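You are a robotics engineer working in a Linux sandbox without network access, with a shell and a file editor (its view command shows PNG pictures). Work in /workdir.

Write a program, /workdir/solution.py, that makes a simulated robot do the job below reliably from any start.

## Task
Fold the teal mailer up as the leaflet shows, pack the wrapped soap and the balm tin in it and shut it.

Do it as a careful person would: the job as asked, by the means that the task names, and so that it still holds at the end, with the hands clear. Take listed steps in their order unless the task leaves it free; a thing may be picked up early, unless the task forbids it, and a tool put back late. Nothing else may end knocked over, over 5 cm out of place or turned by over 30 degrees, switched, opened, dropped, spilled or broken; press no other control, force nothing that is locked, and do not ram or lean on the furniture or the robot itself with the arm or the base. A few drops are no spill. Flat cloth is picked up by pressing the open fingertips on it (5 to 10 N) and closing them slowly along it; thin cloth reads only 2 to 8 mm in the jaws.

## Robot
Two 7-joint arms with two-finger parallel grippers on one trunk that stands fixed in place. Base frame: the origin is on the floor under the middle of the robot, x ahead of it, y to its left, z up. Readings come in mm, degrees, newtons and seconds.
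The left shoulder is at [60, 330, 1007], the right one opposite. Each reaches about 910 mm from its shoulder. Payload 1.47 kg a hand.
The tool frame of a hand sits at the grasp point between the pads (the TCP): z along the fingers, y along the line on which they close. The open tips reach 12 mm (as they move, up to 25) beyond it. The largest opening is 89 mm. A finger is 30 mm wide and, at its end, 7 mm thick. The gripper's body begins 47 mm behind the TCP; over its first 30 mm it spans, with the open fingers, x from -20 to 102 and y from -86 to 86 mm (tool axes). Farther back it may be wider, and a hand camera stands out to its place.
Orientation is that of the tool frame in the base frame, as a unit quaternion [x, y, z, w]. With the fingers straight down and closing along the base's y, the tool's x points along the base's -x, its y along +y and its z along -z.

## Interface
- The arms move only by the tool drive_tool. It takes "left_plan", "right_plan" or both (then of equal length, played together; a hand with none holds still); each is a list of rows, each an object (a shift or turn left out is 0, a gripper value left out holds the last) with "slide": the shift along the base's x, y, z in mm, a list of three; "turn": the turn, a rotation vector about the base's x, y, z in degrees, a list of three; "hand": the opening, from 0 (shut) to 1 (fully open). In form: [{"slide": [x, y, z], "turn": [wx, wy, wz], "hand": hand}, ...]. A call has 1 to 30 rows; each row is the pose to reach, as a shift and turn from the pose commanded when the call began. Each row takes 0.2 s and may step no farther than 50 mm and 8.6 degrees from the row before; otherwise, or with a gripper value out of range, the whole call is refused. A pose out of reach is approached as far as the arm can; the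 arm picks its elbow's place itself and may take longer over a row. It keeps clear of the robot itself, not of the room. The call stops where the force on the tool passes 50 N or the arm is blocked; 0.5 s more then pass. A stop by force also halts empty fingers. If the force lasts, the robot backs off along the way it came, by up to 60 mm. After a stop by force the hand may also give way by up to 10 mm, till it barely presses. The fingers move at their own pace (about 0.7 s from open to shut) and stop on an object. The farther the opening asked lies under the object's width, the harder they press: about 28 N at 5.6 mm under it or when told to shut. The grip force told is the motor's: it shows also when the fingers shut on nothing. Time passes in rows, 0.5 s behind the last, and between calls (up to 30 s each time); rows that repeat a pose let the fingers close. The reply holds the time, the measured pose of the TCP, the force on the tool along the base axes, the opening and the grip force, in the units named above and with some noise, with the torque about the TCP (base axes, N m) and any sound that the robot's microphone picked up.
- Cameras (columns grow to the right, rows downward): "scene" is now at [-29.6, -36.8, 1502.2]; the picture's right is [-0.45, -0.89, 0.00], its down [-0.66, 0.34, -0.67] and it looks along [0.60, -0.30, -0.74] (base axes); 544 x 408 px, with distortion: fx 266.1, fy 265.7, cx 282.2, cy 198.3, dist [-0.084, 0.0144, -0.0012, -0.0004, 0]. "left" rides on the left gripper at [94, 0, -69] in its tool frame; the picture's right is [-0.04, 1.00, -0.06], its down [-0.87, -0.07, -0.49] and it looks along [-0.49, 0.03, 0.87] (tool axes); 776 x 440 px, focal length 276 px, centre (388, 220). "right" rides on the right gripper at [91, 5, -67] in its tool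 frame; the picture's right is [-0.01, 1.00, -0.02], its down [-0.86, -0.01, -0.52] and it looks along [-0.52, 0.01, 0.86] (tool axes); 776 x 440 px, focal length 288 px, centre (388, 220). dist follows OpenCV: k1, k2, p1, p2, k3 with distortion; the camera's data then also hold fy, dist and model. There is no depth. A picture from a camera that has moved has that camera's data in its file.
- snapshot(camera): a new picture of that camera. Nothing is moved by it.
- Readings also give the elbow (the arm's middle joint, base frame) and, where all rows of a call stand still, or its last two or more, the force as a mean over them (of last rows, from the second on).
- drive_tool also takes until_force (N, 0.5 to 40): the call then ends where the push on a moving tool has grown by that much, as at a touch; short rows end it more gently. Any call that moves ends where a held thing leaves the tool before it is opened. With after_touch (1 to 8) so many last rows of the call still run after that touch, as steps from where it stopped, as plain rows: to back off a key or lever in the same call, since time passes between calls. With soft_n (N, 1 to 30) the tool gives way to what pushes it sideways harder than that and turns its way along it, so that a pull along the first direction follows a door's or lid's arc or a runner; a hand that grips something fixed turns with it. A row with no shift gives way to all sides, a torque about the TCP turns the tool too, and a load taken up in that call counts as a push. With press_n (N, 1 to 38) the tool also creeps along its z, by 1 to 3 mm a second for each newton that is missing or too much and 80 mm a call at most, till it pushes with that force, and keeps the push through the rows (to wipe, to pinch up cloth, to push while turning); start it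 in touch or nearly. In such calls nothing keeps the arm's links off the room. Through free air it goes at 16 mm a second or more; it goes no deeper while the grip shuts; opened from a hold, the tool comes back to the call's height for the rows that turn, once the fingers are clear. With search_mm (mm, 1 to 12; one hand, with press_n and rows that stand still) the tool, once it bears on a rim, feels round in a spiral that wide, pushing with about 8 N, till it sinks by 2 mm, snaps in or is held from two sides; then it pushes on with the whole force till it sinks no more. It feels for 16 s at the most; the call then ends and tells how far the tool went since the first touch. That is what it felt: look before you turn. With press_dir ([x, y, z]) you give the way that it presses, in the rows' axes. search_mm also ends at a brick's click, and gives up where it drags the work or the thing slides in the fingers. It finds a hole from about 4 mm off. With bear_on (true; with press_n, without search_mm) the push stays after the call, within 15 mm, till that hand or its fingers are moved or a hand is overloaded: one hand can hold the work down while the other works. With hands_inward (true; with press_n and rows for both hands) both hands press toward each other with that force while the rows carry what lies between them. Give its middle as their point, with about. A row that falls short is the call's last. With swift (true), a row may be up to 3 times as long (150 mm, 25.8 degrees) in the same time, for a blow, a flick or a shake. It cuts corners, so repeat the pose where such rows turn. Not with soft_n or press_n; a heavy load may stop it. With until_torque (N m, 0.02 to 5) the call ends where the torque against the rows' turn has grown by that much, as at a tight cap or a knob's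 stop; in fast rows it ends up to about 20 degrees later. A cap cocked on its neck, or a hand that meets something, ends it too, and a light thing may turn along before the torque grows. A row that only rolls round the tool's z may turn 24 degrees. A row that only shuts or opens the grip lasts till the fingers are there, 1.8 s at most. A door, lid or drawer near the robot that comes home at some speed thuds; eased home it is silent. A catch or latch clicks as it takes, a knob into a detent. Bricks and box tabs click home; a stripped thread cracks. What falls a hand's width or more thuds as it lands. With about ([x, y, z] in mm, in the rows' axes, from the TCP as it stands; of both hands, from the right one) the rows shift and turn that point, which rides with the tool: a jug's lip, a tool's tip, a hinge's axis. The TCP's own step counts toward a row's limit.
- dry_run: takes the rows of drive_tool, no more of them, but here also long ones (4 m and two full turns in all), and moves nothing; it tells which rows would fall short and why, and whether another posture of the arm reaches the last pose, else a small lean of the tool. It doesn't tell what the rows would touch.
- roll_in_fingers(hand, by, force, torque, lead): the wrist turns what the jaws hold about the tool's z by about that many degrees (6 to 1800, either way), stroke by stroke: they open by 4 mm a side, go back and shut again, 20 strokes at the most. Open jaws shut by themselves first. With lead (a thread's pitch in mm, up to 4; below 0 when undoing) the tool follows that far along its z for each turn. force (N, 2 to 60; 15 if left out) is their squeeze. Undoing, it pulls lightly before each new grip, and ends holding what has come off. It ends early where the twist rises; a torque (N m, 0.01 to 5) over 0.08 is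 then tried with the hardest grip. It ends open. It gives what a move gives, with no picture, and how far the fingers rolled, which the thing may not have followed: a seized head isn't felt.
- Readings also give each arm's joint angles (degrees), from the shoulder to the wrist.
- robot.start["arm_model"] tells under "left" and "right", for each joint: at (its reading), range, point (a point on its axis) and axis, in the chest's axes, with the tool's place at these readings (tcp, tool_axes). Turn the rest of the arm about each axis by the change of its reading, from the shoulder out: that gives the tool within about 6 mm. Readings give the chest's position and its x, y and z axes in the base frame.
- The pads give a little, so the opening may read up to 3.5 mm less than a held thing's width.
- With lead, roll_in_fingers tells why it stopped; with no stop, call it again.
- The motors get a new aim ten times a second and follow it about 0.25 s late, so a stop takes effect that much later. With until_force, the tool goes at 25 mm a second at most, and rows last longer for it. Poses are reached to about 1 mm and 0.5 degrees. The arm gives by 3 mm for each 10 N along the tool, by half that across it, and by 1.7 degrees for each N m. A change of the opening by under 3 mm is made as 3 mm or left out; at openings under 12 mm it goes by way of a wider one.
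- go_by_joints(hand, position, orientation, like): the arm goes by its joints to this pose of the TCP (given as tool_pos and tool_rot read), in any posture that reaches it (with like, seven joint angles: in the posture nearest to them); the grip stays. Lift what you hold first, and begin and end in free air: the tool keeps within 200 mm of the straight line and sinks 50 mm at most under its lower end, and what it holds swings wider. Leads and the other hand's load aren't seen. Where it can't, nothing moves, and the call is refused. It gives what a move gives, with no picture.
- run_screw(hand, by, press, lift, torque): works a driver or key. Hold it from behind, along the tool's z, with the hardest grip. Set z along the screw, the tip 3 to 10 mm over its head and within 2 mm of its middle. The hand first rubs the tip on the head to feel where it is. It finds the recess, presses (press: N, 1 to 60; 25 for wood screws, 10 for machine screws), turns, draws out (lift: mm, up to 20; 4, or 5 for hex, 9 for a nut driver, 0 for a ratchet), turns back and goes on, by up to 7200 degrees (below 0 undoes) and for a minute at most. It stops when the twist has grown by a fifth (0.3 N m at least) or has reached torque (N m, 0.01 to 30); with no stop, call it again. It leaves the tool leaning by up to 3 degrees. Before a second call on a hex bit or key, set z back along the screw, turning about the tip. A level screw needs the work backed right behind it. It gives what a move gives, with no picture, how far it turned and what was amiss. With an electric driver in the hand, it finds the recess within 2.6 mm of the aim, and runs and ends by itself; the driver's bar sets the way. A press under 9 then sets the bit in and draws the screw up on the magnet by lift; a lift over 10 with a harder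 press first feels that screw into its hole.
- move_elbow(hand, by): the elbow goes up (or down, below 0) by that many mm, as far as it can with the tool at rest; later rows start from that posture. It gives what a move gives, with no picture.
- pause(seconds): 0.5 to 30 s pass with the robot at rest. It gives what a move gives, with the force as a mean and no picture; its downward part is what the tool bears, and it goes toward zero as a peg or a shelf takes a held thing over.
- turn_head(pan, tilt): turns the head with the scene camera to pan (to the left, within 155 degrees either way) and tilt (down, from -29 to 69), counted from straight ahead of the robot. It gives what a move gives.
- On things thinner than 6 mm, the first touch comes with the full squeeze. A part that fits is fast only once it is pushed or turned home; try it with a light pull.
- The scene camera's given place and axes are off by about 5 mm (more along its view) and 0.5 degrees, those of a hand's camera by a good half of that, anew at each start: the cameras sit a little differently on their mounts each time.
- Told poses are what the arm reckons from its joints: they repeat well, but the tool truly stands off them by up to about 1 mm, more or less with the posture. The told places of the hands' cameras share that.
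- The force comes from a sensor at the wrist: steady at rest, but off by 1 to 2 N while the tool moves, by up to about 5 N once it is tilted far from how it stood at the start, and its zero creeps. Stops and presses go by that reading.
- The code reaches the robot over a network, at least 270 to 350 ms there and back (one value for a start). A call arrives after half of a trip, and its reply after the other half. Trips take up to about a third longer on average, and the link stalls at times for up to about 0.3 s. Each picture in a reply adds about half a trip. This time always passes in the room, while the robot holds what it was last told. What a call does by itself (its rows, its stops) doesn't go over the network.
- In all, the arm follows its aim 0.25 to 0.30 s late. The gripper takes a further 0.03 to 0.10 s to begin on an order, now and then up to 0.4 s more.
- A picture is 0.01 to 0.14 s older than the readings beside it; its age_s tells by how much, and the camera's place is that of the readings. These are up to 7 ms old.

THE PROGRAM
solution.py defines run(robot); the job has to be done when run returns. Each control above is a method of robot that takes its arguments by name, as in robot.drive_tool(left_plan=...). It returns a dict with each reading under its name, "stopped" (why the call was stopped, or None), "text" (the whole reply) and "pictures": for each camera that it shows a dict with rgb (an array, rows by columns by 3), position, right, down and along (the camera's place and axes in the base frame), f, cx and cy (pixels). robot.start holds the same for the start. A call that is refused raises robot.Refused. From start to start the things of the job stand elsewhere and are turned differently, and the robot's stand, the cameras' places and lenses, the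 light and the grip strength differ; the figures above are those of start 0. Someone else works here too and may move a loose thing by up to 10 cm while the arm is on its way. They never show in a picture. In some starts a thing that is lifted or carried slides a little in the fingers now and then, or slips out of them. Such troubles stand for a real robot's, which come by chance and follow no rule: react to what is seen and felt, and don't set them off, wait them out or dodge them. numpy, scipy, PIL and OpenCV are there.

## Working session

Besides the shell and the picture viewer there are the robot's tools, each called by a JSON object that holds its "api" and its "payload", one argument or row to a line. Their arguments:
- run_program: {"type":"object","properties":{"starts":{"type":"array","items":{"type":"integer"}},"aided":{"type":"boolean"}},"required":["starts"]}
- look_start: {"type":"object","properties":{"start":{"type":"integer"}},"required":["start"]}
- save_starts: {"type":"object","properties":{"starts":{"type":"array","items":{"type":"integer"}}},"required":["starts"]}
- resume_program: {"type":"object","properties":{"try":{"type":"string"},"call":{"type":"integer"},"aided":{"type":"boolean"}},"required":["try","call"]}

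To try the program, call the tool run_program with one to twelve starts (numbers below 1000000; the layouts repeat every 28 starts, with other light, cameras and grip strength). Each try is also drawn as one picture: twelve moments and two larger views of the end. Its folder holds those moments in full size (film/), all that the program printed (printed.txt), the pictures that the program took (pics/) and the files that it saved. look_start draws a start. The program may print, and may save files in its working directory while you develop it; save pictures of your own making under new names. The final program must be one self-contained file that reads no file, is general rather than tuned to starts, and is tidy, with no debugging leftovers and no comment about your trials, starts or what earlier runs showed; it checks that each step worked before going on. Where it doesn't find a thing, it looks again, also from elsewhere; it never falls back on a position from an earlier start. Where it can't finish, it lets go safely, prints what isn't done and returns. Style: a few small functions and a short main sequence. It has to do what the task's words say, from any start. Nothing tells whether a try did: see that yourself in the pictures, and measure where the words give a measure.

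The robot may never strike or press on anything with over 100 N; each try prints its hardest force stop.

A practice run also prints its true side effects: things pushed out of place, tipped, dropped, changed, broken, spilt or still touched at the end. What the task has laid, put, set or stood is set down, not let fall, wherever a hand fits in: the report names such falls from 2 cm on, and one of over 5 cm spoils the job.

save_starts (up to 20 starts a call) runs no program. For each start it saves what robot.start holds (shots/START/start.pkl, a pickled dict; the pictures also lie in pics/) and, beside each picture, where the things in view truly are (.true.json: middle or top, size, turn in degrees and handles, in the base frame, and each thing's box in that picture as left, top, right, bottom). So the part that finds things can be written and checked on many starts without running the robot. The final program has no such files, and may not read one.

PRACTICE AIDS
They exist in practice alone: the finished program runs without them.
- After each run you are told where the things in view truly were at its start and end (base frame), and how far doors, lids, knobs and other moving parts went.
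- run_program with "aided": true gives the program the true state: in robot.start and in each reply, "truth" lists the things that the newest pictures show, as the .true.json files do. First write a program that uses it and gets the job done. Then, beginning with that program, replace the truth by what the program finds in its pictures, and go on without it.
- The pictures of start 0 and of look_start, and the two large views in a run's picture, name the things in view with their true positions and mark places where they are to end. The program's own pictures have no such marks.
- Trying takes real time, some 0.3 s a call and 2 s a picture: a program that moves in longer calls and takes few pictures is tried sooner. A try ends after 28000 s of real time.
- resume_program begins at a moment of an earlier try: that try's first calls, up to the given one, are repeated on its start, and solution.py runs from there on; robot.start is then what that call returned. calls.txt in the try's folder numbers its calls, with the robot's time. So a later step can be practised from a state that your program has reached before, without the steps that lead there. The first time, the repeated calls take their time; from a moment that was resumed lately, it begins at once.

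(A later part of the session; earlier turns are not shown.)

```bash
cd /workdir && cat dev/f6*.py dev/f7*.py dev/f9*.py
```

```text
# ---------------------------------------------------------------- packing

def hand_outline(pose):
    """Points on the outside of a hand, slab by slab from the fingertips to the wrist."""
    jaw = pose[6] / 2
    slabs = [(-15, 15, jaw + 7, 0), (-15, 15, jaw + 13, 12), (-20, 20, jaw + 34, 55), (78, 105, 25, 78),
             (30, 105, 25, 112), (-37, 37, 50, 105), (-60, 0, 12, 145), (-40, 40, 40, 200), (-45, 45, 45, 300)]
    points = [grid(np.linspace(x0, x1, 5), np.linspace(-y, y, 7), -behind) for x0, x1, y, behind in slabs]
    return pose[:3] + np.reshape(points, (-1, 3)) @ tool_pose(pose)[1].T


def clearance(cell, pose, name):
    """How far a hand that takes this item keeps from tall things, from the box and from the other item."""
    def from_block(places, half_size):
        return np.linalg.norm((np.abs(places) - half_size).clip(0), axis=1).min()

    points = hand_outline(pose)
    local = cell.mailer.local(points)
    return min(cell.table.room(points).min(), from_block(local, (95, 58, 62)), from_block(local - (0, 55, 0), (132, 5, 222)),
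               *[2 * from_block((points - item.centre) @ turn(0, 0, item.heading or 0), (item.length / 2, item.width / 2, 2))
                 for other, item in cell.table.goods.items() if other != name])


def best_pose(hand, name, poses, room=14, pull=0):
    """Of these poses at an item, the reachable one that leaves most room for least lean, or None."""
    gaps = np.array([clearance(hand.cell, pose, name) for pose in poses])
    costs = [0.4 * np.hypot(*pose[4:6]) + 0.02 * abs(pose[3] - hand.bearing(pose[:3]) - 90) for pose in poses]
    for index in np.argsort(costs - gaps.clip(0, 30)):
        pose = poses[index]
        ends = [pose + np.r_[by * unit(pose[4:6]), up, 0, 0, 0, 0] for by in {0, pull} for up in (0, 160)]
        if gaps[index] > room and all(map(hand.chain.at_ease, ends)):
            return pose
    return None


def grasps(hand, item):
    """The ways to grip an item across its width, leaning towards the camera."""
    headings = np.arange(0, 360, 20) if item.heading is None else item.heading + np.array([0, 180])
    return np.array([(*item.centre[:2], hand.cell.mailer['z'] + 2 + 15 * sin(lean), camera,
                      lean * cos(camera), lean * sin(camera), item.width + 16)
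                     for camera in wrapped(headings, hand.bearing(item.centre)) for lean in (9, 20)])


def in_box(cell, name):
    return (np.abs(cell.mailer.local(cell.table.goods[name].centre)[:2]) < (70, 40)).all()


def spot_item(hand, name):
    """Tells whether the hand's camera sees an item, and notes its place."""
    cell = hand.cell
    return name in cell.table.spot_goods([cell.view(hand.name)], cell.mailer)


def search_item(hand, name):
    """Looks for an item from beside the box, turning the hand's camera round till it is seen."""
    cell = hand.cell
    for camera in (None, 90, 30, 150, 210, FORWARD):
        hand.park(camera)
        if name in cell.table.spot_goods(cell.look(), cell.mailer):
            return
    raise Failed(f'the {name} is not to be seen')


def come_down(hand, name, pose):
    """Goes to just above a pose at an item in stages, looking at each whether it still lies there."""
    if pose is None:
        raise Failed(f'no room for the hand at the {name}')
    goods = hand.cell.table.goods
    hand.park(pose[3] - hand.bearing(pose[:3]) + hand.bearing(hand.pose[:3]) - hand.cell.mailer['yaw'])
    hand.travel(raised(pose, 160), 160)
    for height in (70, 22):
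        before = goods[name]
        seen = spot_item(hand, name)
        shift = goods[name].centre - before.centre
        turned = 0 if before.heading is None else wrapped(goods[name].heading - before.heading, period=180)
        if not seen or np.linalg.norm(shift) > 15 or abs(turned) > 15:
            raise Failed(f'the {name} is not where it was')
        pose = pose + np.r_[shift, turned, 0, 0, 0]
        hand.go(raised(pose, height), raised(pose, height))
    return pose


def draw_out(hand, name):
    """Drags an item that can't be gripped where it lies to where it can, with the fingertips on its top."""
    table = hand.cell.table
    item = table.goods[name]

    def helps(shift):
        moved = item._replace(centre=item.centre + shift)
        return table.inside(moved.centre).min() > 45 and best_pose(hand, name, grasps(hand, moved), room=24) is not None

    for distance in (50, 90, 130):
        ways = [way for way in range(0, 360, 20) if helps(turn(0, 0, way) @ (distance, 0, 0))]
        pose = best_pose(hand, name, [
            np.r_[item.centre, wrapped(way + across, hand.bearing(item.centre)), lean * cos(way), lean * sin(way), 0]
            for way, across, lean in itertools.product(ways, (90, -90), (10, 20, 30, 40))], pull=distance + 15)
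        if pose is not None:
            break
    pose = come_down(hand, name, pose)
    if hand.touch(30, force=2):
        pull = np.r_[(distance + 15) * unit(pose[4:6]), np.zeros(5)]
        hand.go(*[hand.pose] * 4, hand.pose + pull, step=6, press_n=5, press_dir=DOWN)
    hand.rise(160)


def pick_up(hand, name):
    goods = hand.cell.table.goods
    pose = come_down(hand, name, best_pose(hand, name, grasps(hand, goods[name])))
    if hand.go(pose, step=3, until_force=6) and hand.pose[2] > pose[2] + 4:
        raise Failed(f'a finger landed on the {name}')
    hand.holding = name
    if abs(hand.grip(goods[name].width - 9) - goods[name].width) > 6:
        raise Failed(f'the {name} is not between the fingers')


def set_down(hand, end):
    """Lays what the hand holds into one end of the box, clear of where the wing and the tuck flap go."""
    width, lean, nod = hand.read('opening'), 11 + 4 * end, min(np.hypot(*hand.pose[4:6]), 13)
    x, z = 64 + 3.5 * end - width / 2, hand.tips()[2] + THICK + width / 2 * sin(lean)

    def at(inward, y, height):
        return hand.at(end * (x - inward), y, height, FORWARD, (-end * lean, -nod), hand.pose[6])

    hand.rise(160)
    hand.park(FORWARD)
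    hand.go(at(14, -10, 100), at(12, 0, 75), step=20)
    hand.sync()
    if not hand.go(at(0, 4, z + 9), step=4, until_force=8):
        hand.touch(14)
    if hand.tips()[2] > z + 12:
        hand.rise(100)
        hand.go(hand.at(180, -20, 100, FORWARD, (0, -nod), hand.pose[6]))
        raise Failed(f'the {hand.holding} does not reach the floor of the box')
    hand.holding = None
    hand.grip(width + 7)
    hand.go(at(14, 0, 80), at(14, -10, 100), step=15)


def pack(cell, name, end):
    hand = cell.hands[RIGHT]
    clear_hands(cell)
    cell.hands[LEFT].park(FORWARD)
    cell.hands[LEFT].travel(cell.hands[LEFT].at(250, -20, 200, FORWARD), 165)
    search_item(hand, name)
    if not in_box(cell, name):
        if best_pose(hand, name, grasps(hand, cell.table.goods[name])) is None:
            draw_out(hand, name)
            search_item(hand, name)
        pick_up(hand, name)
        set_down(hand, end)
    hand.travel(hand.at(0, -5, 115, FORWARD, opening=WIDEST), 110)
    return spot_item(hand, name) and in_box(cell, name)


# ---------------------------------------------------------------- shutting the lid

def on_lid(lid, tuck, along):
    """The Y and z of a point that lies so far along the tuck flap, for these angles of the two creases."""
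    return np.array([HALF_WIDTH - LID * sin(lid) - along * sin(lid + tuck),
                     WALL + THICK / 2 + LID * cos(lid) + along * cos(lid + tuck)])


def fold_wing(cell, side):
    """Pushes a wing of the upright lid well past square, so that it stays turned in."""
    holder, worker = cell.hands[-side], cell.hands[side]

    def at(x, y, z=103):
        return worker.at(x, y, z, 250, (15, -8))

    clear_hands(cell)
    worker.park(250)
    cell.look()
    hold_wall(holder, -33, 42)
    cell.look()
    worker.go(at(170, 0, 120), at(170, 95), at(120, 92))
    worker.sync()
    worker.go(at(124, 60), at(124, 38), at(110, 15), at(90, 0), at(75, 1), at(65, 5), at(59, 9), step=5)
    cell.wait(6)
    worker.go(at(75, 0), at(110, -15), at(130, -15, 130), step=15)
    worker.park()
    cell.look((('wing', side), (78, 45, 5)))
    return cell.mailer['wing', side] > 60


def fold_tuck(cell, side):
    """Presses on the tuck flap's edge: the lid leans on its wings, and the flap folds under."""
    hand = cell.hands[side]

    def at(lid, tuck, along, ahead=0):
        return hand.at(15, *on_lid(lid, tuck, along) - (ahead, 0), FORWARD)

    clear_hands(cell)
    hand.park(FORWARD)
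    cell.look()
    start = cell.mailer['lid']
    hand.travel(at(start, 0, TUCK + 10), 232)
    hand.touch(17)
    hand.go(*[at(lid, 0, 51) for lid in np.linspace(start, 26, 12)], *[at(26, tuck, 51) for tuck in range(5, 61, 5)])
    hand.go(*[at(lid, tuck, 36, 15) for lid, tuck in ((24, 80), (22, 95), (20, 110), (18, 120), (16, 130))], step=3)
    cell.wait(5)
    hand.go(*[at(18, tuck, 38, 15) for tuck in range(120, 59, -15)], *[hand.at(x, -50, 190, FORWARD) for x in (15, 150)])
    for each in cell.hands.values():
        each.park(OUTWARD)
    cell.look(('lid', (12,)), ('tuck', (72, 40, 5)))
    return cell.mailer['tuck'] > 55


def lower_lid(cell):
    """Squeezes both wings in, near their roots, and draws the lid down by them till they are inside."""
    hands = cell.hands.values()

    def at(hand, lid, x):
        return hand.at(x + 15, HALF_WIDTH - 6 - 85 * sin(lid), 59 + 85 * cos(lid), -8, (4, 0))

    for hand in hands:
        hand.park(OUTWARD)
    cell.look()
    start = cell.mailer['lid']
    cell.drive({hand: [at(hand, start, 125), at(hand, start, 95)] for hand in hands})
    cell.drive({hand: [at(hand, start, 82.5)] for hand in hands}, step=2)
    angles = [start] * 4 + list(np.linspace(start, 85, 22))
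    cell.drive({hand: [at(hand, lid, 82.5) for lid in angles] for hand in hands}, press_n=10, hands_inward=True,
               about=((cell.hands[LEFT].pose - cell.hands[RIGHT].pose)[:3] / 2).tolist())
    cell.wait(6)
    cell.drive({hand: [hand.pose + at(hand, 0, 28) - at(hand, 0, 0)] for hand in hands}, step=3)
    for hand in hands:
        hand.sync()
        hand.park()
    cell.look(('lid', (45, 28, 12)))
    return cell.mailer['lid'] > 37


def tuck_in(cell, side):
    """One fingertip pushes the lid down while the other steers the tuck flap in behind the front wall."""
    hand = cell.hands[side]

    def at(rear, front, z):
        opening = (rear - front) / cos(10)
        return hand.at(0, (rear + front) / 2, z - opening / 2 * sin(10), OUTWARD, (0, -10), opening)

    hand.travel(at(11, -76, 178), 175)
    hand.go(at(11, -76, 125))
    hand.go(at(11, -76, 95), at(13, -58, 92), at(15, -41, 88), at(15, -41, 82), at(15, -44, 73), step=2)
    hand.go(*[at(15, -64, 78)] * 2, at(11, -72, 178))
    hand.park()
    cell.look(('lid', (73, 45, 25)), ('tuck', (102, 75)))
    return cell.mailer['lid'] > 58


def press_shut(cell, side):
    hand = cell.hands[side]
    way = [hand.at(0, *on_lid(lid, 0, -12) + (7, 2), OUTWARD) for lid in (56, 65, 75, 82, 92)]
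    hand.travel(way[0], 130)
    hand.go(*way, step=3, until_force=10)
    hand.stay(15, press_n=12, press_dir=DOWN, bear_on=True)
    home = hand.tips()[2] < 63
    cell.wait(8)
    hand.park()
    cell.wait(3)
    cell.look(('lid', (90, 75, 50)), ('tuck', (90, 60)))
    return home and cell.mailer['lid'] > 84


# ---------------------------------------------------------------- the job

def clear_hands(cell):
    """Takes the working hand out of the way first, then the holding one."""
    for hand in sorted(cell.hands.values(), key=lambda hand: hand.holding is not None):
        try:
            let_go(hand)
        except Failed as trouble:
            print(trouble)
            let_go(hand)


def attempt(cell, step, *arguments):
    """Runs a step until its own check passes, three times at the most."""
    for _ in range(3):
        try:
            if step(cell, *arguments):
                return True
        except (Failed, cell.robot.Refused) as trouble:
            print(f'{step.__name__}: {trouble}')
        with suppress(Failed):
            clear_hands(cell)
    return False


def steps(cell):
    yield 'find the mailer', find_card
    yield 'measure the table', calibrate
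    yield 'lay the card ready', lay_ready
    lead = cell.lead
    yield 'fold the front wall', fold_front, lead
    yield 'raise the back wall', raise_back, lead
    yield 'fold the back wall', fold_back, lead
    for side in (LEFT, RIGHT):
        yield f'turn in the {HAND[side]} ears', fold_ears, side, side == RIGHT
    for side in (RIGHT, LEFT):
        yield f'raise the {HAND[side]} outer wall', raise_side, side
    for side in (lead, -lead):
        yield f'lock the {HAND[side]} inner wall', lock_side, side, side != lead
    for name, end in ((SOAP, LEFT), (TIN, RIGHT)):
        yield f'pack the {name}', pack, name, end
    for side in HAND:
        yield f'fold the {HAND[side]} wing', fold_wing, side
    yield 'fold the tuck flap', fold_tuck, lead
    yield 'lower the lid', lower_lid
    yield 'tuck the flap in', tuck_in, lead
    yield 'press the lid shut', press_shut, lead


def run(robot):
    cell = Cell(robot)
    for what, step, *arguments in steps(cell):
        if not attempt(cell, step, *arguments):
            print(f'Not done: could not {what}, so the mailer is not packed and shut.')
            return
    print('The mailer is folded, packed and shut.')


# ================================================================ DEV ONLY
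import pickle, sys, traceback, base64, zlib
LOG = open('log.txt', 'w'); TRUTH = {}; FRESH = set(); CALLS = [0]; CELL = [None]
def log(*a, show=False):
    s = ' '.join(str(x) for x in a).replace(', ', ','); LOG.write(s + '\n'); LOG.flush()
    if show: print(s)
def r1(v, n=1): return (np.round(v, n) + 0.0).tolist() if n else np.round(v).astype(int).tolist()
def note(r):
    FRESH.clear(); tr = r.get('truth') or []
    for t in (tr.get('things', []) if isinstance(tr, dict) else tr): TRUTH[t['name']] = t; FRESH.add(t['name'])
SAID = {}
def angles(every=False):
    ab = lambda n: ''.join(w[0] for w in n.split()[2:])
    if every: return ' '.join(f"{ab(n)}={t['now']:.0f}" for n, t in sorted(TRUTH.items()) if 'now' in t and n.startswith('teal') and abs(t['now']) > 2)
    new = {n: TRUTH[n]['now'] for n in sorted(FRESH) if 'now' in TRUTH[n] and n.startswith('teal') and abs(TRUTH[n]['now'] - SAID.get(n, 0)) >= 2}
    SAID.update(new); return ' '.join(f'{ab(n)}={v:.0f}' for n, v in new.items())
TN = {'front': 'front wall', 'back': 'back wall', 'lid': 'lid', 'tuck': 'tuck flap', 'outer': 'outer wall', 'top': 'wall top', 'inner': 'inner wall', 'wing': 'lid wing'}
def wrong():
    m = CELL[0].mailer; out = []
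    for k in PANELS:
        n = 'teal mailer ' + (TN.get(k, k) if isinstance(k, str) else HAND[k[1]] + ' ' + TN.get(k[0], k[0]))
        if n in FRESH and abs(TRUTH[n]['now'] - m[k]) > 7: out.append(f"{''.join(w[0] for w in n.split()[2:])}:{m[k]:.0f}/{TRUTH[n]['now']:.0f}")
    return ' '.join(out)
def off():
    if 'teal mailer' not in FRESH: return ''
    t = TRUTH['teal mailer']; m = CELL[0].mailer
    return f"D{r1(m.local(np.array(t['centre']) - (0, 0, 1.5)), 0)} {wrapped(t['yaw'] - m['yaw']):.0f}" + (f" t{t['tilt']:.0f}" if t['tilt'] else '')
class Spy:
    def __init__(s, robot): s.r = robot; s.start = robot.start; s.Refused = robot.Refused; note(robot.start)
    def __getattr__(s, name):
        def call(**kw):
            r = getattr(s.r, name)(**kw); CALLS[0] += 1; note(r); c = CELL[0]
            if name == 'snapshot' or c is None: return r
            c.reply = r
            fs = [f for f in traceback.extract_stack() if f.name not in ('call', 'drive', 'go', 'stay', 'wait')]
            where = '/'.join(f'{f.name}:{f.lineno}' if i else f.name for i, f in enumerate(fs[-2:]))
            odd = [l for l in r['text'].split('\n') if not l.startswith(('left_', 'right_', 'chest', 'head', 'clock', 'left joints', 'right joints', 'stops so far', 'hardest press')) and 'changed by as much' not in l and 'push stays' not in l] + [l for l in r['text'].split('\n') if l.startswith('heard')]
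            hs = [h for h in c.hands.values() if h.name + '_plan' in kw or kw.get('hand') == h.name]
            log(f"#{CALLS[0]} {r['clock']:.0f}s {where}", *[f"{h.name[0]}{r1(h.tips())} F{r1(h.force())} o{h.read('opening'):.0f} q{r1(h.read('joint angles'), 0)}" for h in hs], *[f'H{r1(h.force(), 0)}' for h in c.hands.values() if h.holding and h not in hs or name == 'pause' and np.linalg.norm(h.force()) > 1.5], angles(), off())
            if odd and 'went by' not in odd[0]: log(f'  !#{CALLS[0]} {where}', ' | '.join(dict.fromkeys(odd))[:170], show=not odd[0].startswith('heard: click'))
            return r
        return call
_look = Cell.look
def look(self, *creases):
    pickle.dump((self.mailer.state, self.mailer.spread, creases, {h.name: h.holding for h in self.hands.values()}), open(f'look{CALLS[0]:03d}.pkl', 'wb'))
    n = CALLS[0]
    try:
        views = None; views = _look(self, *creases); return views
    finally:
        m = self.mailer
        log(f'  look{n}', r1([m['x'], m['y'], m['z'], m['yaw']]), wrong(), f'c{m.conflict(views):.2f}' if views else 'LOST', '|', angles(bool(creases) and creases[0][1] == (45, 25, 90)), off())
Cell.look = look
_view = Cell.view
def view(self, camera):
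    old = set(FRESH) if camera != 'scene' else set(); v = _view(self, camera); FRESH.update(old); return v
Cell.view = view
def run(robot):
    spy = Spy(robot); first = 0
    if SAVED:
        S = pickle.loads(zlib.decompress(base64.b64decode(SAVED))); first = S['index']; CALLS[0] = S['calls']
        spy.start = {**S['start'], **spy.pause(seconds=0.5)}
    cell = CELL[0] = Cell(spy)
    if SAVED:
        cell.mailer.state, cell.mailer.spread = S['mailer']; cell.lift = S['lift']; cell.lead = S.get('lead')
        cell.table.__dict__.update(S['table']); t = cell.table; t.big = cKDTree(t.spots[ndimage.binary_opening(~t.bare & (t.inside(t.spots).min(0) > 20), np.ones((27, 27)))][:, :2]); cell.table.goods = {n: Item(*i) for n, i in S['goods'].items()}
        for k, h in cell.hands.items(): h.pose, h.holding = S['hands'][k]
    if SAVED and not any(h.holding for h in cell.hands.values()): cell.look()
    if 'experiment' in globals() and not experiment(cell): return
    for i, (what, step, *arguments) in enumerate(steps(cell)):
        if i < first: continue
        pickle.dump(dict(index=i, calls=CALLS[0], start={k: spy.start[k] for k in ('arm_model', 'chest position')}, mailer=(cell.mailer.state, cell.mailer.spread), lift=cell.lift, lead=getattr(cell, 'lead', None),
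                         table={k: v for k, v in cell.table.__dict__.items() if k not in ('spots', 'goods', 'big')}, goods={n: tuple(v) for n, v in cell.table.goods.items()},
                         hands={k: (h.pose, h.holding) for k, h in cell.hands.items()}), open(f'step{i}.pkl', 'wb'))
        if i >= LAST: break
        log(f'== {i} {what} call {CALLS[0]}')
        def checked(*a):
            ok = step(*a)
            if not ok: log(f'CHECK FAILED {i} {what} #{CALLS[0]}', angles(True), off(), show=True)
            return ok
        checked.__name__ = f'{i} {step.__name__}'
        if STRICT:
            try: ok = checked(cell, *arguments)
            except (Failed, robot.Refused) as e: log(f'FAILED {i} {what} #{CALLS[0]}', str(e)[:150], show=True); ok = False
        else: ok = attempt(cell, checked, *arguments)
        if not ok: break
    else: i = 'ALL'
    log('END', i, f'#{CALLS[0]}', angles(True), off(), show=True)
```

```bash
cd /workdir && cat dev/f2*.py dev/f3*.py; grep -h -o "stopped[^|]\{0,120\}" runs/08*/printed.txt | sort | uniq -c | sort -rn | head
```

```text
# ---------------------------------------------------------------- seeing the mailer

class View:
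    """One picture, sorted into teal card and table top, with the data of its camera."""

    def __init__(self, camera, picture):
        self.camera, self.picture = camera, picture
        self.rgb = cv2.GaussianBlur(picture['rgb'].astype(np.float32), (0, 0), 0.8) + 4
        red, green, blue = cv2.split(self.rgb)
        self.hue = np.log(np.dstack([green / red, blue / red]))
        teal = (self.hue[..., 0] > 0.3) & (green > 22)
        wood = (self.hue[..., 0] < 0.05) & (self.hue[..., 1] < -0.22) & (red > 35)
        self.wood_hue = np.median(self.hue[wood], 0) if wood.any() else np.zeros(2, np.float32)
        tealness = green - red * np.exp(self.wood_hue[0])
        self.layers = np.dstack([teal, wood, tealness]).astype(np.float32)

    def frame(self, state):
        """The turn and shift from the room to the camera, corrected for how it sits on its mount."""
        error = [state[self.camera, i] for i in range(6)]
        rotation = turn(*error[3:]) @ np.array([self.picture[axis] for axis in ('right', 'down', 'along')])
        return rotation, error[:3] - rotation @ self.picture['position']

    def panels(self, state):
        """The frames of the panels as the camera has them."""
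        rotation, shift = self.frame(state)
        turns, shifts = panel_frames(state)
        return rotation @ turns, shifts @ rotation.T + shift

    def sample(self, image, points):
        """What an image of this view holds at a table of points given in the camera's frame."""
        depth = np.maximum(points[..., 2], 1e-3)
        x, y = np.clip(points[..., 0] / depth, -3, 3), np.clip(points[..., 1] / depth, -3, 3)
        k1, k2, p1, p2, k3 = self.picture.get('dist', [0] * 5)
        r2 = np.minimum(x * x + y * y, 2.5)
        gain = 1 + r2 * (k1 + r2 * (k2 + r2 * k3))
        column = (x * gain + 2 * p1 * x * y + p2 * (r2 + 2 * x * x)) * self.picture['f']
        row = (y * gain + 2 * p2 * x * y + p1 * (r2 + 2 * y * y)) * self.picture.get('fy', self.picture['f'])
        return cv2.remap(image, np.float32(column + self.picture['cx'] - 0.5),
                         np.float32(row + self.picture['cy'] - 0.5), cv2.INTER_LINEAR)

    def at(self, image, state, points):
        """The same for points given in the room's frame."""
        rotation, shift = self.frame(state)
        return self.sample(image, points @ rotation.T + shift)

    def votes(self):
        """A fan of rays over the picture, with +1 for each that shows card and -1 for table."""
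        rays = grid(np.arange(-1.4, 1.4, 0.012), np.arange(-0.8, 0.8, 0.012), 1)
        teal, wood, _ = cv2.split(self.sample(self.layers, rays))
        return rays[teal + wood > 0.5], (teal - wood)[teal + wood > 0.5]


def near_faces(frames):
    """The camera's place in each panel's frame, and the height of the face that it sees."""
    eyes = -np.einsum('nji,nj->ni', *frames)
    return eyes, THICK * (eyes[:, 2] > THICK / 2)


def hits_card(frames, rays):
    """Which of these rays from the camera meet the card."""
    hit = np.zeros(len(rays), bool)
    for number, (rotation, eye, face) in enumerate(zip(frames[0], *near_faces(frames))):
        ways = rays @ rotation
        reach = (face - eye[2]) / (ways[:, 2] + 1e-9)
        hit |= (reach > 0) & (panel_at(eye + reach[:, None] * ways) == number)
    return hit


def silhouette(view, frames):
    """The rim points that the camera sees against the table, with a step of one pixel outwards."""
    numbers, flat, outward = RIM
    flat = flat + np.outer(near_faces(frames)[1][numbers], (0, 0, 1))
    points = placed(frames, numbers, flat)
    out = placed(frames, numbers, flat + outward) - points
    across = unit(np.cross(points, np.cross(out, frames[0][numbers][:, :, 2])))
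    steps = across * (np.sign((across * out).sum(1)) * points[:, 2] / view.picture['f'])[:, None]
    keep = points[:, 2] > 25
    for beyond in (1, 4):
        keep &= ~hits_card(frames, points + beyond * unit(steps))
    return numbers[keep], flat[keep], points[keep], steps[keep]


def match_rim(view, state, reach):
    """Pairs points of the expected silhouette with the teal-to-wood edge found within reach (mm)."""
    numbers, flat, points, steps = silhouette(view, view.panels(state))
    if not len(points):
        return numbers, flat, points, steps
    strides = steps * np.maximum(1, reach / 10 / np.linalg.norm(steps, axis=1))[:, None]
    offsets = np.arange(-13, 14)
    teal, wood, tealness = cv2.split(view.sample(view.layers, points[:, None] + offsets[:, None] * strides[:, None]))
    fall = tealness[:, :-2] - tealness[:, 2:]
    distance = np.abs(offsets[3:-3]) * np.linalg.norm(strides, axis=1)[:, None]
    near = (distance <= reach) | (np.abs(offsets[3:-3]) <= 2)
    score = fall[:, 2:-2] * (teal[:, :-6] > 0.5) * (wood[:, 6:] > 0.5) * near / (1 + distance / reach)
    rows, best = np.arange(len(points)), score.argmax(1)
    weights = np.maximum(np.stack([fall[rows, best + i] for i in range(5)], 1), 1e-6) ** 2
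    edges = points + (offsets[best + 3] + weights @ np.arange(-2, 3) / weights.sum(1))[:, None] * strides
    found = score[rows, best] > 0
    return numbers[found], flat[found], edges[found], steps[found]


class Mailer:
    """What is known of the mailer's place and folds and of the cameras' errors, as a Kalman filter."""

    def __init__(self):
        doubts = {'x': 100, 'y': 100, 'z': 15, 'yaw': 30, **{name: 0.01 for name in PANELS if name != 'floor'}}
        for camera, size in (('scene', 1), ('left', 0.6), ('right', 0.6)):
            doubts.update({(camera, i): size * (5 if i < 3 else 0.5) for i in range(6)})
        self.names = list(doubts)
        self.state = dict.fromkeys(self.names, 0.0)
        self.state['z'] = 740.0
        self.spread = np.diag(np.square(list(doubts.values())))

    def __getitem__(self, name):
        return self.state[name]

    @property
    def origin(self):
        return np.array([self['x'], self['y'], self['z']])

    def local(self, points):
        """Points of the room in the mailer's frame."""
        return (points - self.origin) @ turn(0, 0, self['yaw'])

    def doubt(self, name):
        index = self.names.index(name)
        return np.sqrt(self.spread[index, index])

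    def expect(self, name, value, doubt):
        """Replaces what is known of one quantity."""
        index = self.names.index(name)
        self.state[name] = value
        self.spread[index, :] = self.spread[:, index] = 0
        self.spread[index, index] = doubt ** 2

    def measure(self, name, value, doubt):
        """Takes in a direct measurement of one quantity."""
        index = self.names.index(name)
        gain = self.spread[index] / (self.spread[index, index] + doubt ** 2)
        self.state = dict(zip(self.names, list(self.state.values()) + gain * (value - self[name])))
        self.spread = self.spread - np.outer(gain, self.spread[index])

    def misses(self, view, pairs, state):
        """How far the rim lies from the edges found for it, in units of their noise."""
        numbers, flat, edges, steps = pairs
        points = placed(view.panels(state), numbers, flat)
        across = unit(steps - unit(edges) * (steps * unit(edges)).sum(1)[:, None])
        return (points * across).sum(1) / np.hypot(0.5, 0.4 * np.linalg.norm(steps, axis=1))

    def fit(self, views, reaches=(24, 24, 12, 12, 6, 6, 3, 3, 3)):
        """Fits the model's silhouette to the views, and tells whether it matches them."""
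        prior, information = np.array(list(self.state.values())), np.linalg.inv(self.spread)
        free = [index for index, name in enumerate(self.names) if self.doubt(name) > 0.02]
        for reach in reaches:
            values = np.array(list(self.state.values()))
            normal, pull = information.copy(), information @ (prior - values)
            for view in views:
                pairs = match_rim(view, self.state, reach)
                misses = self.misses(view, pairs, self.state)
                slopes = np.zeros((len(misses), len(values)))
                for index in free:
                    nudged = {**self.state, self.names[index]: values[index] + 0.01}
                    slopes[:, index] = (self.misses(view, pairs, nudged) - misses) / 0.01
                weights = 0.15 / (1 + (misses / (0.6 * reach)) ** 2) ** 2
                normal += slopes.T @ (weights[:, None] * slopes)
                pull -= slopes.T @ (weights * misses)
            self.state = dict(zip(self.names, values + np.linalg.solve(normal, pull)))
        self.spread = np.linalg.inv(normal)
        return self.conflict(views) < 0.35

    def conflict(self, views):
        """The share of the silhouette that has table just inside it or card just outside it."""
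        right = wrong = 0
        for view in views:
            frames = view.panels(self.state)
            *_, points, steps = silhouette(view, frames)
            if len(points):
                steps = unit(steps) * np.maximum(4, 2 * np.linalg.norm(steps, axis=1))[:, None]
                inside, outside = view.sample(view.layers, np.stack([points - steps, points + steps])) > 0.5
                right += (inside[:, 0] & outside[:, 1]).sum()
                wrong += (inside[:, 1] & hits_card(frames, points - 2 * steps)
                          | outside[:, 0] & ~hits_card(frames, points + 2 * steps)).sum()
        return (wrong + 10) / (right + wrong + 10)

    def cover(self, views, yaw, shifts):
        """For each shift of the model, how much of its faces is seen as teal rather than as table."""
        points = placed(panel_frames({**self.state, 'yaw': yaw}), *FACE) + shifts[:, None]
        return sum(view.at(view.layers, self.state, points).mean(1) @ (1, -2, 0) for view in views)

    def search(self, views, yaws):
        """Tries the model all over the table and leaves it where it covers most teal."""
        spots = grid(np.arange(200, 900, 16), np.arange(-700, 500, 16), self['z'])
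        seen = sum(view.at(view.layers, self.state, spots) for view in views)
        shifts = spots[seen[..., 0] > seen[..., 1]] - self.origin
        if not len(shifts):
            return
        covers = np.array([self.cover(views, yaw, shifts) for yaw in yaws])
        yaw, spot = np.unravel_index(covers.argmax(), covers.shape)
        for name, value in zip(('x', 'y', 'yaw'), (*(self.origin + shifts[spot])[:2], yaws[yaw])):
            self.expect(name, value, 20)

    def gauge(self, views, name, angles):
        """Takes for one crease the angle that explains the views best; the first, if they don't tell."""
        scores = np.zeros(len(angles))
        for view in views:
            rays, votes = view.votes()
            for i, angle in enumerate(angles):
                scores[i] += votes[hits_card(view.panels({**self.state, name: angle}), rays)].sum()
        scores[0] += 8
        self.expect(name, angles[scores.argmax()], 8)


# ---------------------------------------------------------------- the table and the goods

SOAP, TIN = 'wrapped soap', 'balm tin'
GOODS_HEIGHT = 19
Item = namedtuple('Item', 'centre heading width length')


def label_outlines(view, mailer, name, spots):
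    """The soap is known by its purple band, the tin by its teal lid, which is greener than the card."""
    green, blue = cv2.split(view.at(view.hue, mailer.state, spots))
    teal = (green > 0.2) & (view.at(view.rgb, mailer.state, spots)[..., 1] > 30)
    masks = [(blue - 2 * green > 0.42) & (blue - green > 0.1) if name == SOAP else teal]
    if name == TIN and teal.any():
        masks += [teal & (green - blue > np.median((green - blue)[teal]) + more) for more in np.arange(-0.02, 0.09, 0.02)]
    for mask in masks:
        mask = cv2.morphologyEx(np.uint8(mask), cv2.MORPH_CLOSE, np.ones((3, 3)))
        for outline in cv2.findContours(mask, cv2.RETR_LIST, cv2.CHAIN_APPROX_NONE)[0]:
            if 30 < len(outline) < 300 and cv2.contourArea(outline, True) < 0:
                yield np.float32(spots[outline[:, 0, 1], outline[:, 0, 0], :2])


def find_labels(view, mailer, name):
    """The blobs in one view that have the colour, size and shape of an item's label."""
    height = mailer['z'] + GOODS_HEIGHT
    for outline in label_outlines(view, mailer, name, grid(np.arange(150, 1000, 2), np.arange(-800, 600, 2), height)):
        centre, sides, angle = cv2.minAreaRect(outline)
        short, long = min(sides) + 2, max(sides) + 2
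        middle, radius = cv2.minEnclosingCircle(outline)
        if name == SOAP and 62 < long < 92 and 10 < short < 28:
            yield Item(np.r_[centre, height], angle + 90 * (sides[1] > sides[0]), 0.65 * long, long)
        elif name == TIN and 19 < radius < 30 and cv2.contourArea(outline) > 0.84 * np.pi * radius ** 2:
            yield Item(np.r_[middle, height], None, 2 * radius + 7, 2 * radius + 7)


class Table:
    """A map of the table top: where it is bare, where its edges run, and where the goods lie."""

    CELL = 4

    def __init__(self):
        self.spots = grid(np.arange(0, 1100, self.CELL), np.arange(-850, 750, self.CELL), 0)
        self.wood, self.bare = np.zeros((2, *self.spots.shape[:2]), bool)
        self.goods = {}

    def survey(self, views, mailer):
        """Adds the wood that these views of the flat card show, and finds the front and right edge."""
        spots = self.spots + (0, 0, mailer['z'])
        card = panel_at(mailer.local(spots)) < len(PANELS)
        apart = ndimage.distance_transform_edt(~card) * self.CELL
        for view in views:
            hue = cv2.GaussianBlur(view.at(view.hue, mailer.state, spots), (0, 0), 1)
            red = view.at(view.rgb, mailer.state, spots)[..., 0]
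            around = (view.at(view.layers, mailer.state, spots)[..., 1] > 0.5) & (apart > 12) & (apart < 45)
            if around.sum() > 300:
                wood = np.median(hue[around], 0)
                alike = np.linalg.norm(hue - wood, axis=-1) < np.linalg.norm(wood) / 3
                self.wood |= ndimage.binary_opening(alike & (red > 0.55 * np.median(red[around])), iterations=2)
        self.bare |= self.wood | (apart < 10)
        patches = ndimage.label(self.bare)[0]
        top = self.spots[self.wood & (patches == np.median(patches[card]))][::3]
        lean = min(np.arange(-44, 45, 0.5), key=lambda a: -((top - top.mean(0)) @ turn(0, 0, a)).min(0).sum())
        self.axes = turn(0, 0, lean)
        self.corner = (top @ self.axes).min(0)
        covered = ~self.bare & (self.inside(self.spots).min(0) > 20)
        self.big = cKDTree(self.spots[ndimage.binary_opening(covered, np.ones((27, 27)))][:, :2])

    def inside(self, points):
        """How far points lie behind the front edge, and how far from the wall along the right edge."""
        return np.moveaxis(points @ self.axes - self.corner, -1, 0)[:2]

    def room(self, points):
        """How far points lie from the wall and from the big things that stand on the table."""
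        return np.minimum(self.inside(points)[1], self.big.query(points[:, :2])[0])

    def near_goods(self, margin):
        near = np.zeros_like(self.bare)
        for item in self.goods.values():
            along, across, _ = np.abs((self.spots - item.centre) @ turn(0, 0, item.heading or 0)).transpose(2, 0, 1)
            if item.heading is None:
                along = across = np.hypot(along, across)
            near |= (along < item.length / 2 + margin) & (across < item.width / 2 + margin)
        return near

    def spot_goods(self, views, mailer):
        """Notes the goods that lie on the table in these views, and returns their names."""
        seen = {}
        for view, name in itertools.product(views, (SOAP, TIN)):
            for item in find_labels(view, mailer, name):
                apart = np.linalg.norm((self.spots - item.centre)[..., :2], axis=-1)
                distance = np.linalg.norm(item.centre - view.picture['position'])
                on_wood = self.bare[(apart > 50) & (apart < 80)].mean() > 0.55
                if on_wood and distance < seen.get(name, np.inf):
                    self.goods[name], seen[name] = item, distance
        return set(seen)


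PIVOT = np.array([0, 48, 0])


def facing_yaw(points, shoulders):
    """The yaw at which a mailer at these points has its front midway between the two arms."""
    return (heading(points - shoulders[RIGHT]) + heading(points - shoulders[LEFT])) / 2 - 90


def slide_costs(table, shoulders, yaw):
    """For each place of the flat card's pivot: the cost of passing through it, and of folding there."""
    spots = table.spots[::2, ::2]
    behind_edge, from_wall = table.inside(spots)
    goods = table.near_goods(8)[::2, ::2]
    fixed = ndimage.binary_opening(~table.bare & ~table.near_goods(20), iterations=2)[::2, ::2]
    fixed = ndimage.binary_dilation(fixed & (behind_edge > 25) | (from_wall < 0))
    edge = behind_edge < 10
    line = np.arange(-44, 45) * 2 * table.CELL
    around = grid(line, line, 0) @ turn(0, 0, yaw) + PIVOT

    def under(cost, zone):
        return cv2.filter2D(np.float32(cost), -1, np.float32(zone), borderType=cv2.BORDER_REPLICATE).clip(0)

    def zone(side, x0, x1, y0, y1):
        return (side * around[..., 0] > x0) & (side * around[..., 0] < x1) & (around[..., 1] > y0) & (around[..., 1] < y1)

    close = ndimage.binary_dilation(fixed | goods, iterations=2)
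    passing = under(10 * fixed + 2 * goods + 0.5 * close + 0.01 * edge, panel_at(around) < len(PANELS))
    passing += under(edge, zone(RIGHT, -80, 80, -45, 110))
    centres = spots - turn(0, 0, yaw) @ PIVOT
    folding = 6 * passing + 0.5 * (yaw - facing_yaw(centres, shoulders)) ** 2
    for side, shoulder in shoulders.items():
        reach = np.linalg.norm((centres - shoulder)[..., :2], axis=-1)
        far_reach = np.linalg.norm((centres + turn(0, 0, yaw) @ (side * 104, 232, 0) - shoulder)[..., :2], axis=-1)
        fingers = zone(side, 80, 128, 210, 255) | zone(-side, 0, 45, -140, -115)
        beside = zone(side, 100, 325, -120, 110) | zone(-side, 140, 180, -105, 105)
        leading = 20 * under(fixed | goods | edge, fingers) + 5 * under(fixed, beside)
        folding += 0.1 * ((460 - reach).clip(0) ** 2 + (reach - 690).clip(0) ** 2)
        folding += (leading_side(centres) == side) * (leading + 0.2 * (far_reach - 670).clip(0) ** 2)
    return passing + 1, folding


def leading_side(centres):
    """The hand that does the work at the far end of the card."""
    return np.where(centres[..., 1] < 0, RIGHT, LEFT)


def plan_slide(table, mailer, shoulders):
    """The cheapest way for the flat card to a good place to fold it, as rows of x, y and yaw."""
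    aim = facing_yaw(mailer.origin, shoulders) - mailer['yaw']
    turns = np.arange(min(aim, 0) // 4 - 4, max(aim, 0) // 4 + 6)
    yaws = mailer['yaw'] + 4 * turns
    window = np.s_[30:100, 45:150]
    passing, folding = np.stack([[cost[window] for cost in slide_costs(table, shoulders, yaw)] for yaw in yaws], 1)
    spots = table.spots[::2, ::2][window]
    nodes = np.arange(passing.size).reshape(passing.shape)
    links = np.hstack([[np.delete(nodes, end, axis).ravel() for end in (0, -1)] for axis in range(3)])
    graph = sparse.coo_matrix((passing.ravel()[links].mean(0), links), shape=(nodes.size, nodes.size))
    pivot = mailer.origin + turn(0, 0, mailer['yaw']) @ PIVOT
    first = nodes[turns == 0].ravel()[np.linalg.norm(spots - pivot, axis=-1).argmin()]
    costs, before = dijkstra(graph, directed=False, indices=first, return_predecessors=True)
    way = [np.argmin(costs + folding.ravel())]
    while way[0] != first:
        way.insert(0, before[way[0]])
    layers, rows, columns = np.unravel_index(way, nodes.shape)
    pivots = spots[rows, columns] + pivot - spots[rows[0], columns[0]]
    return np.array([(*(spot - turn(0, 0, yaw) @ PIVOT)[:2], yaw) for spot, yaw in zip(pivots, yaws[layers])])
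     26 stopped in row 3 (left hand): the held thing left the tool; the commanded pose is now the measured one
     13 stopped in row 3 (right hand): the held thing left the tool; the commanded pose is now the measured one
      4 stopped in row 8 (right hand): the arm was blocked; the commanded pose is now the measured one
      4 stopped in row 6 (right hand): the arm was blocked; the commanded pose is now the measured one
      3 stopped in row 3 (right hand): the force on the tool passed its limit at 57 N (the readings are from after the stop); the comma
      3 stopped in row 10 (right hand): the arm was blocked (forearm on something outside); the commanded pose is now the measured one
      3 stopped in row 10 (right hand): the arm was blocked (forearm on something outside); the commanded pose is now the measu
      2 stopped)
      2 stopped in row 7 (right hand): the held thing left the tool; the commanded pose is now the measured one
      2 stopped in row 6 (right hand): the held thing left the tool; the commanded pose is now the measured one
```

```bash
cd /workdir && grep -h -r -o "stopped in row[^|]\{0,140\}" runs/0[0-4]*/printed.txt | sed 's/row [0-9]*//; s/[0-9.]* N/N/' | sort | uniq -c | sort -rn | head -12
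```

```text
     21 stopped in  (right hand): touch
     16 stopped in  (right hand): the arm was blocked (forearm on something outside); the commanded pose is now the measured one
      5 stopped in  (left hand): touch
      4 stopped in  (right hand): the held thing left the tool; the commanded pose is now the measured one
      1 stopped in  (right hand): the force on the tool passed its limit at N (the readings are from after the stop); the commanded pose is now the measur
      1 stopped in  (right hand): the force on the tool passed its limit at N (the readings are from after the stop); the commanded pose is now the measu
      1 stopped in  (right hand): the force on the tool changed by as much as was asked; the commanded pose now lies on the row's line, as far along as the 
      1 stopped in  (right hand): the arm was blocked; the commanded pose is now the measured one
      1 stopped in  (left hand): the held thing left the tool; the commanded pose is now the measured one
      1 stopped in  (left hand): the force on the tool passed its limit at N (the readings are from after the stop); the commanded pose is now the measure
      1 stopped in  (left hand): the force on the tool changed by as much as was asked; the commanded pose now lies on the row's line, as far along as the t
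      1 stopped in  (left hand)', 'truth', 'pictures', 'arm_model'])
```

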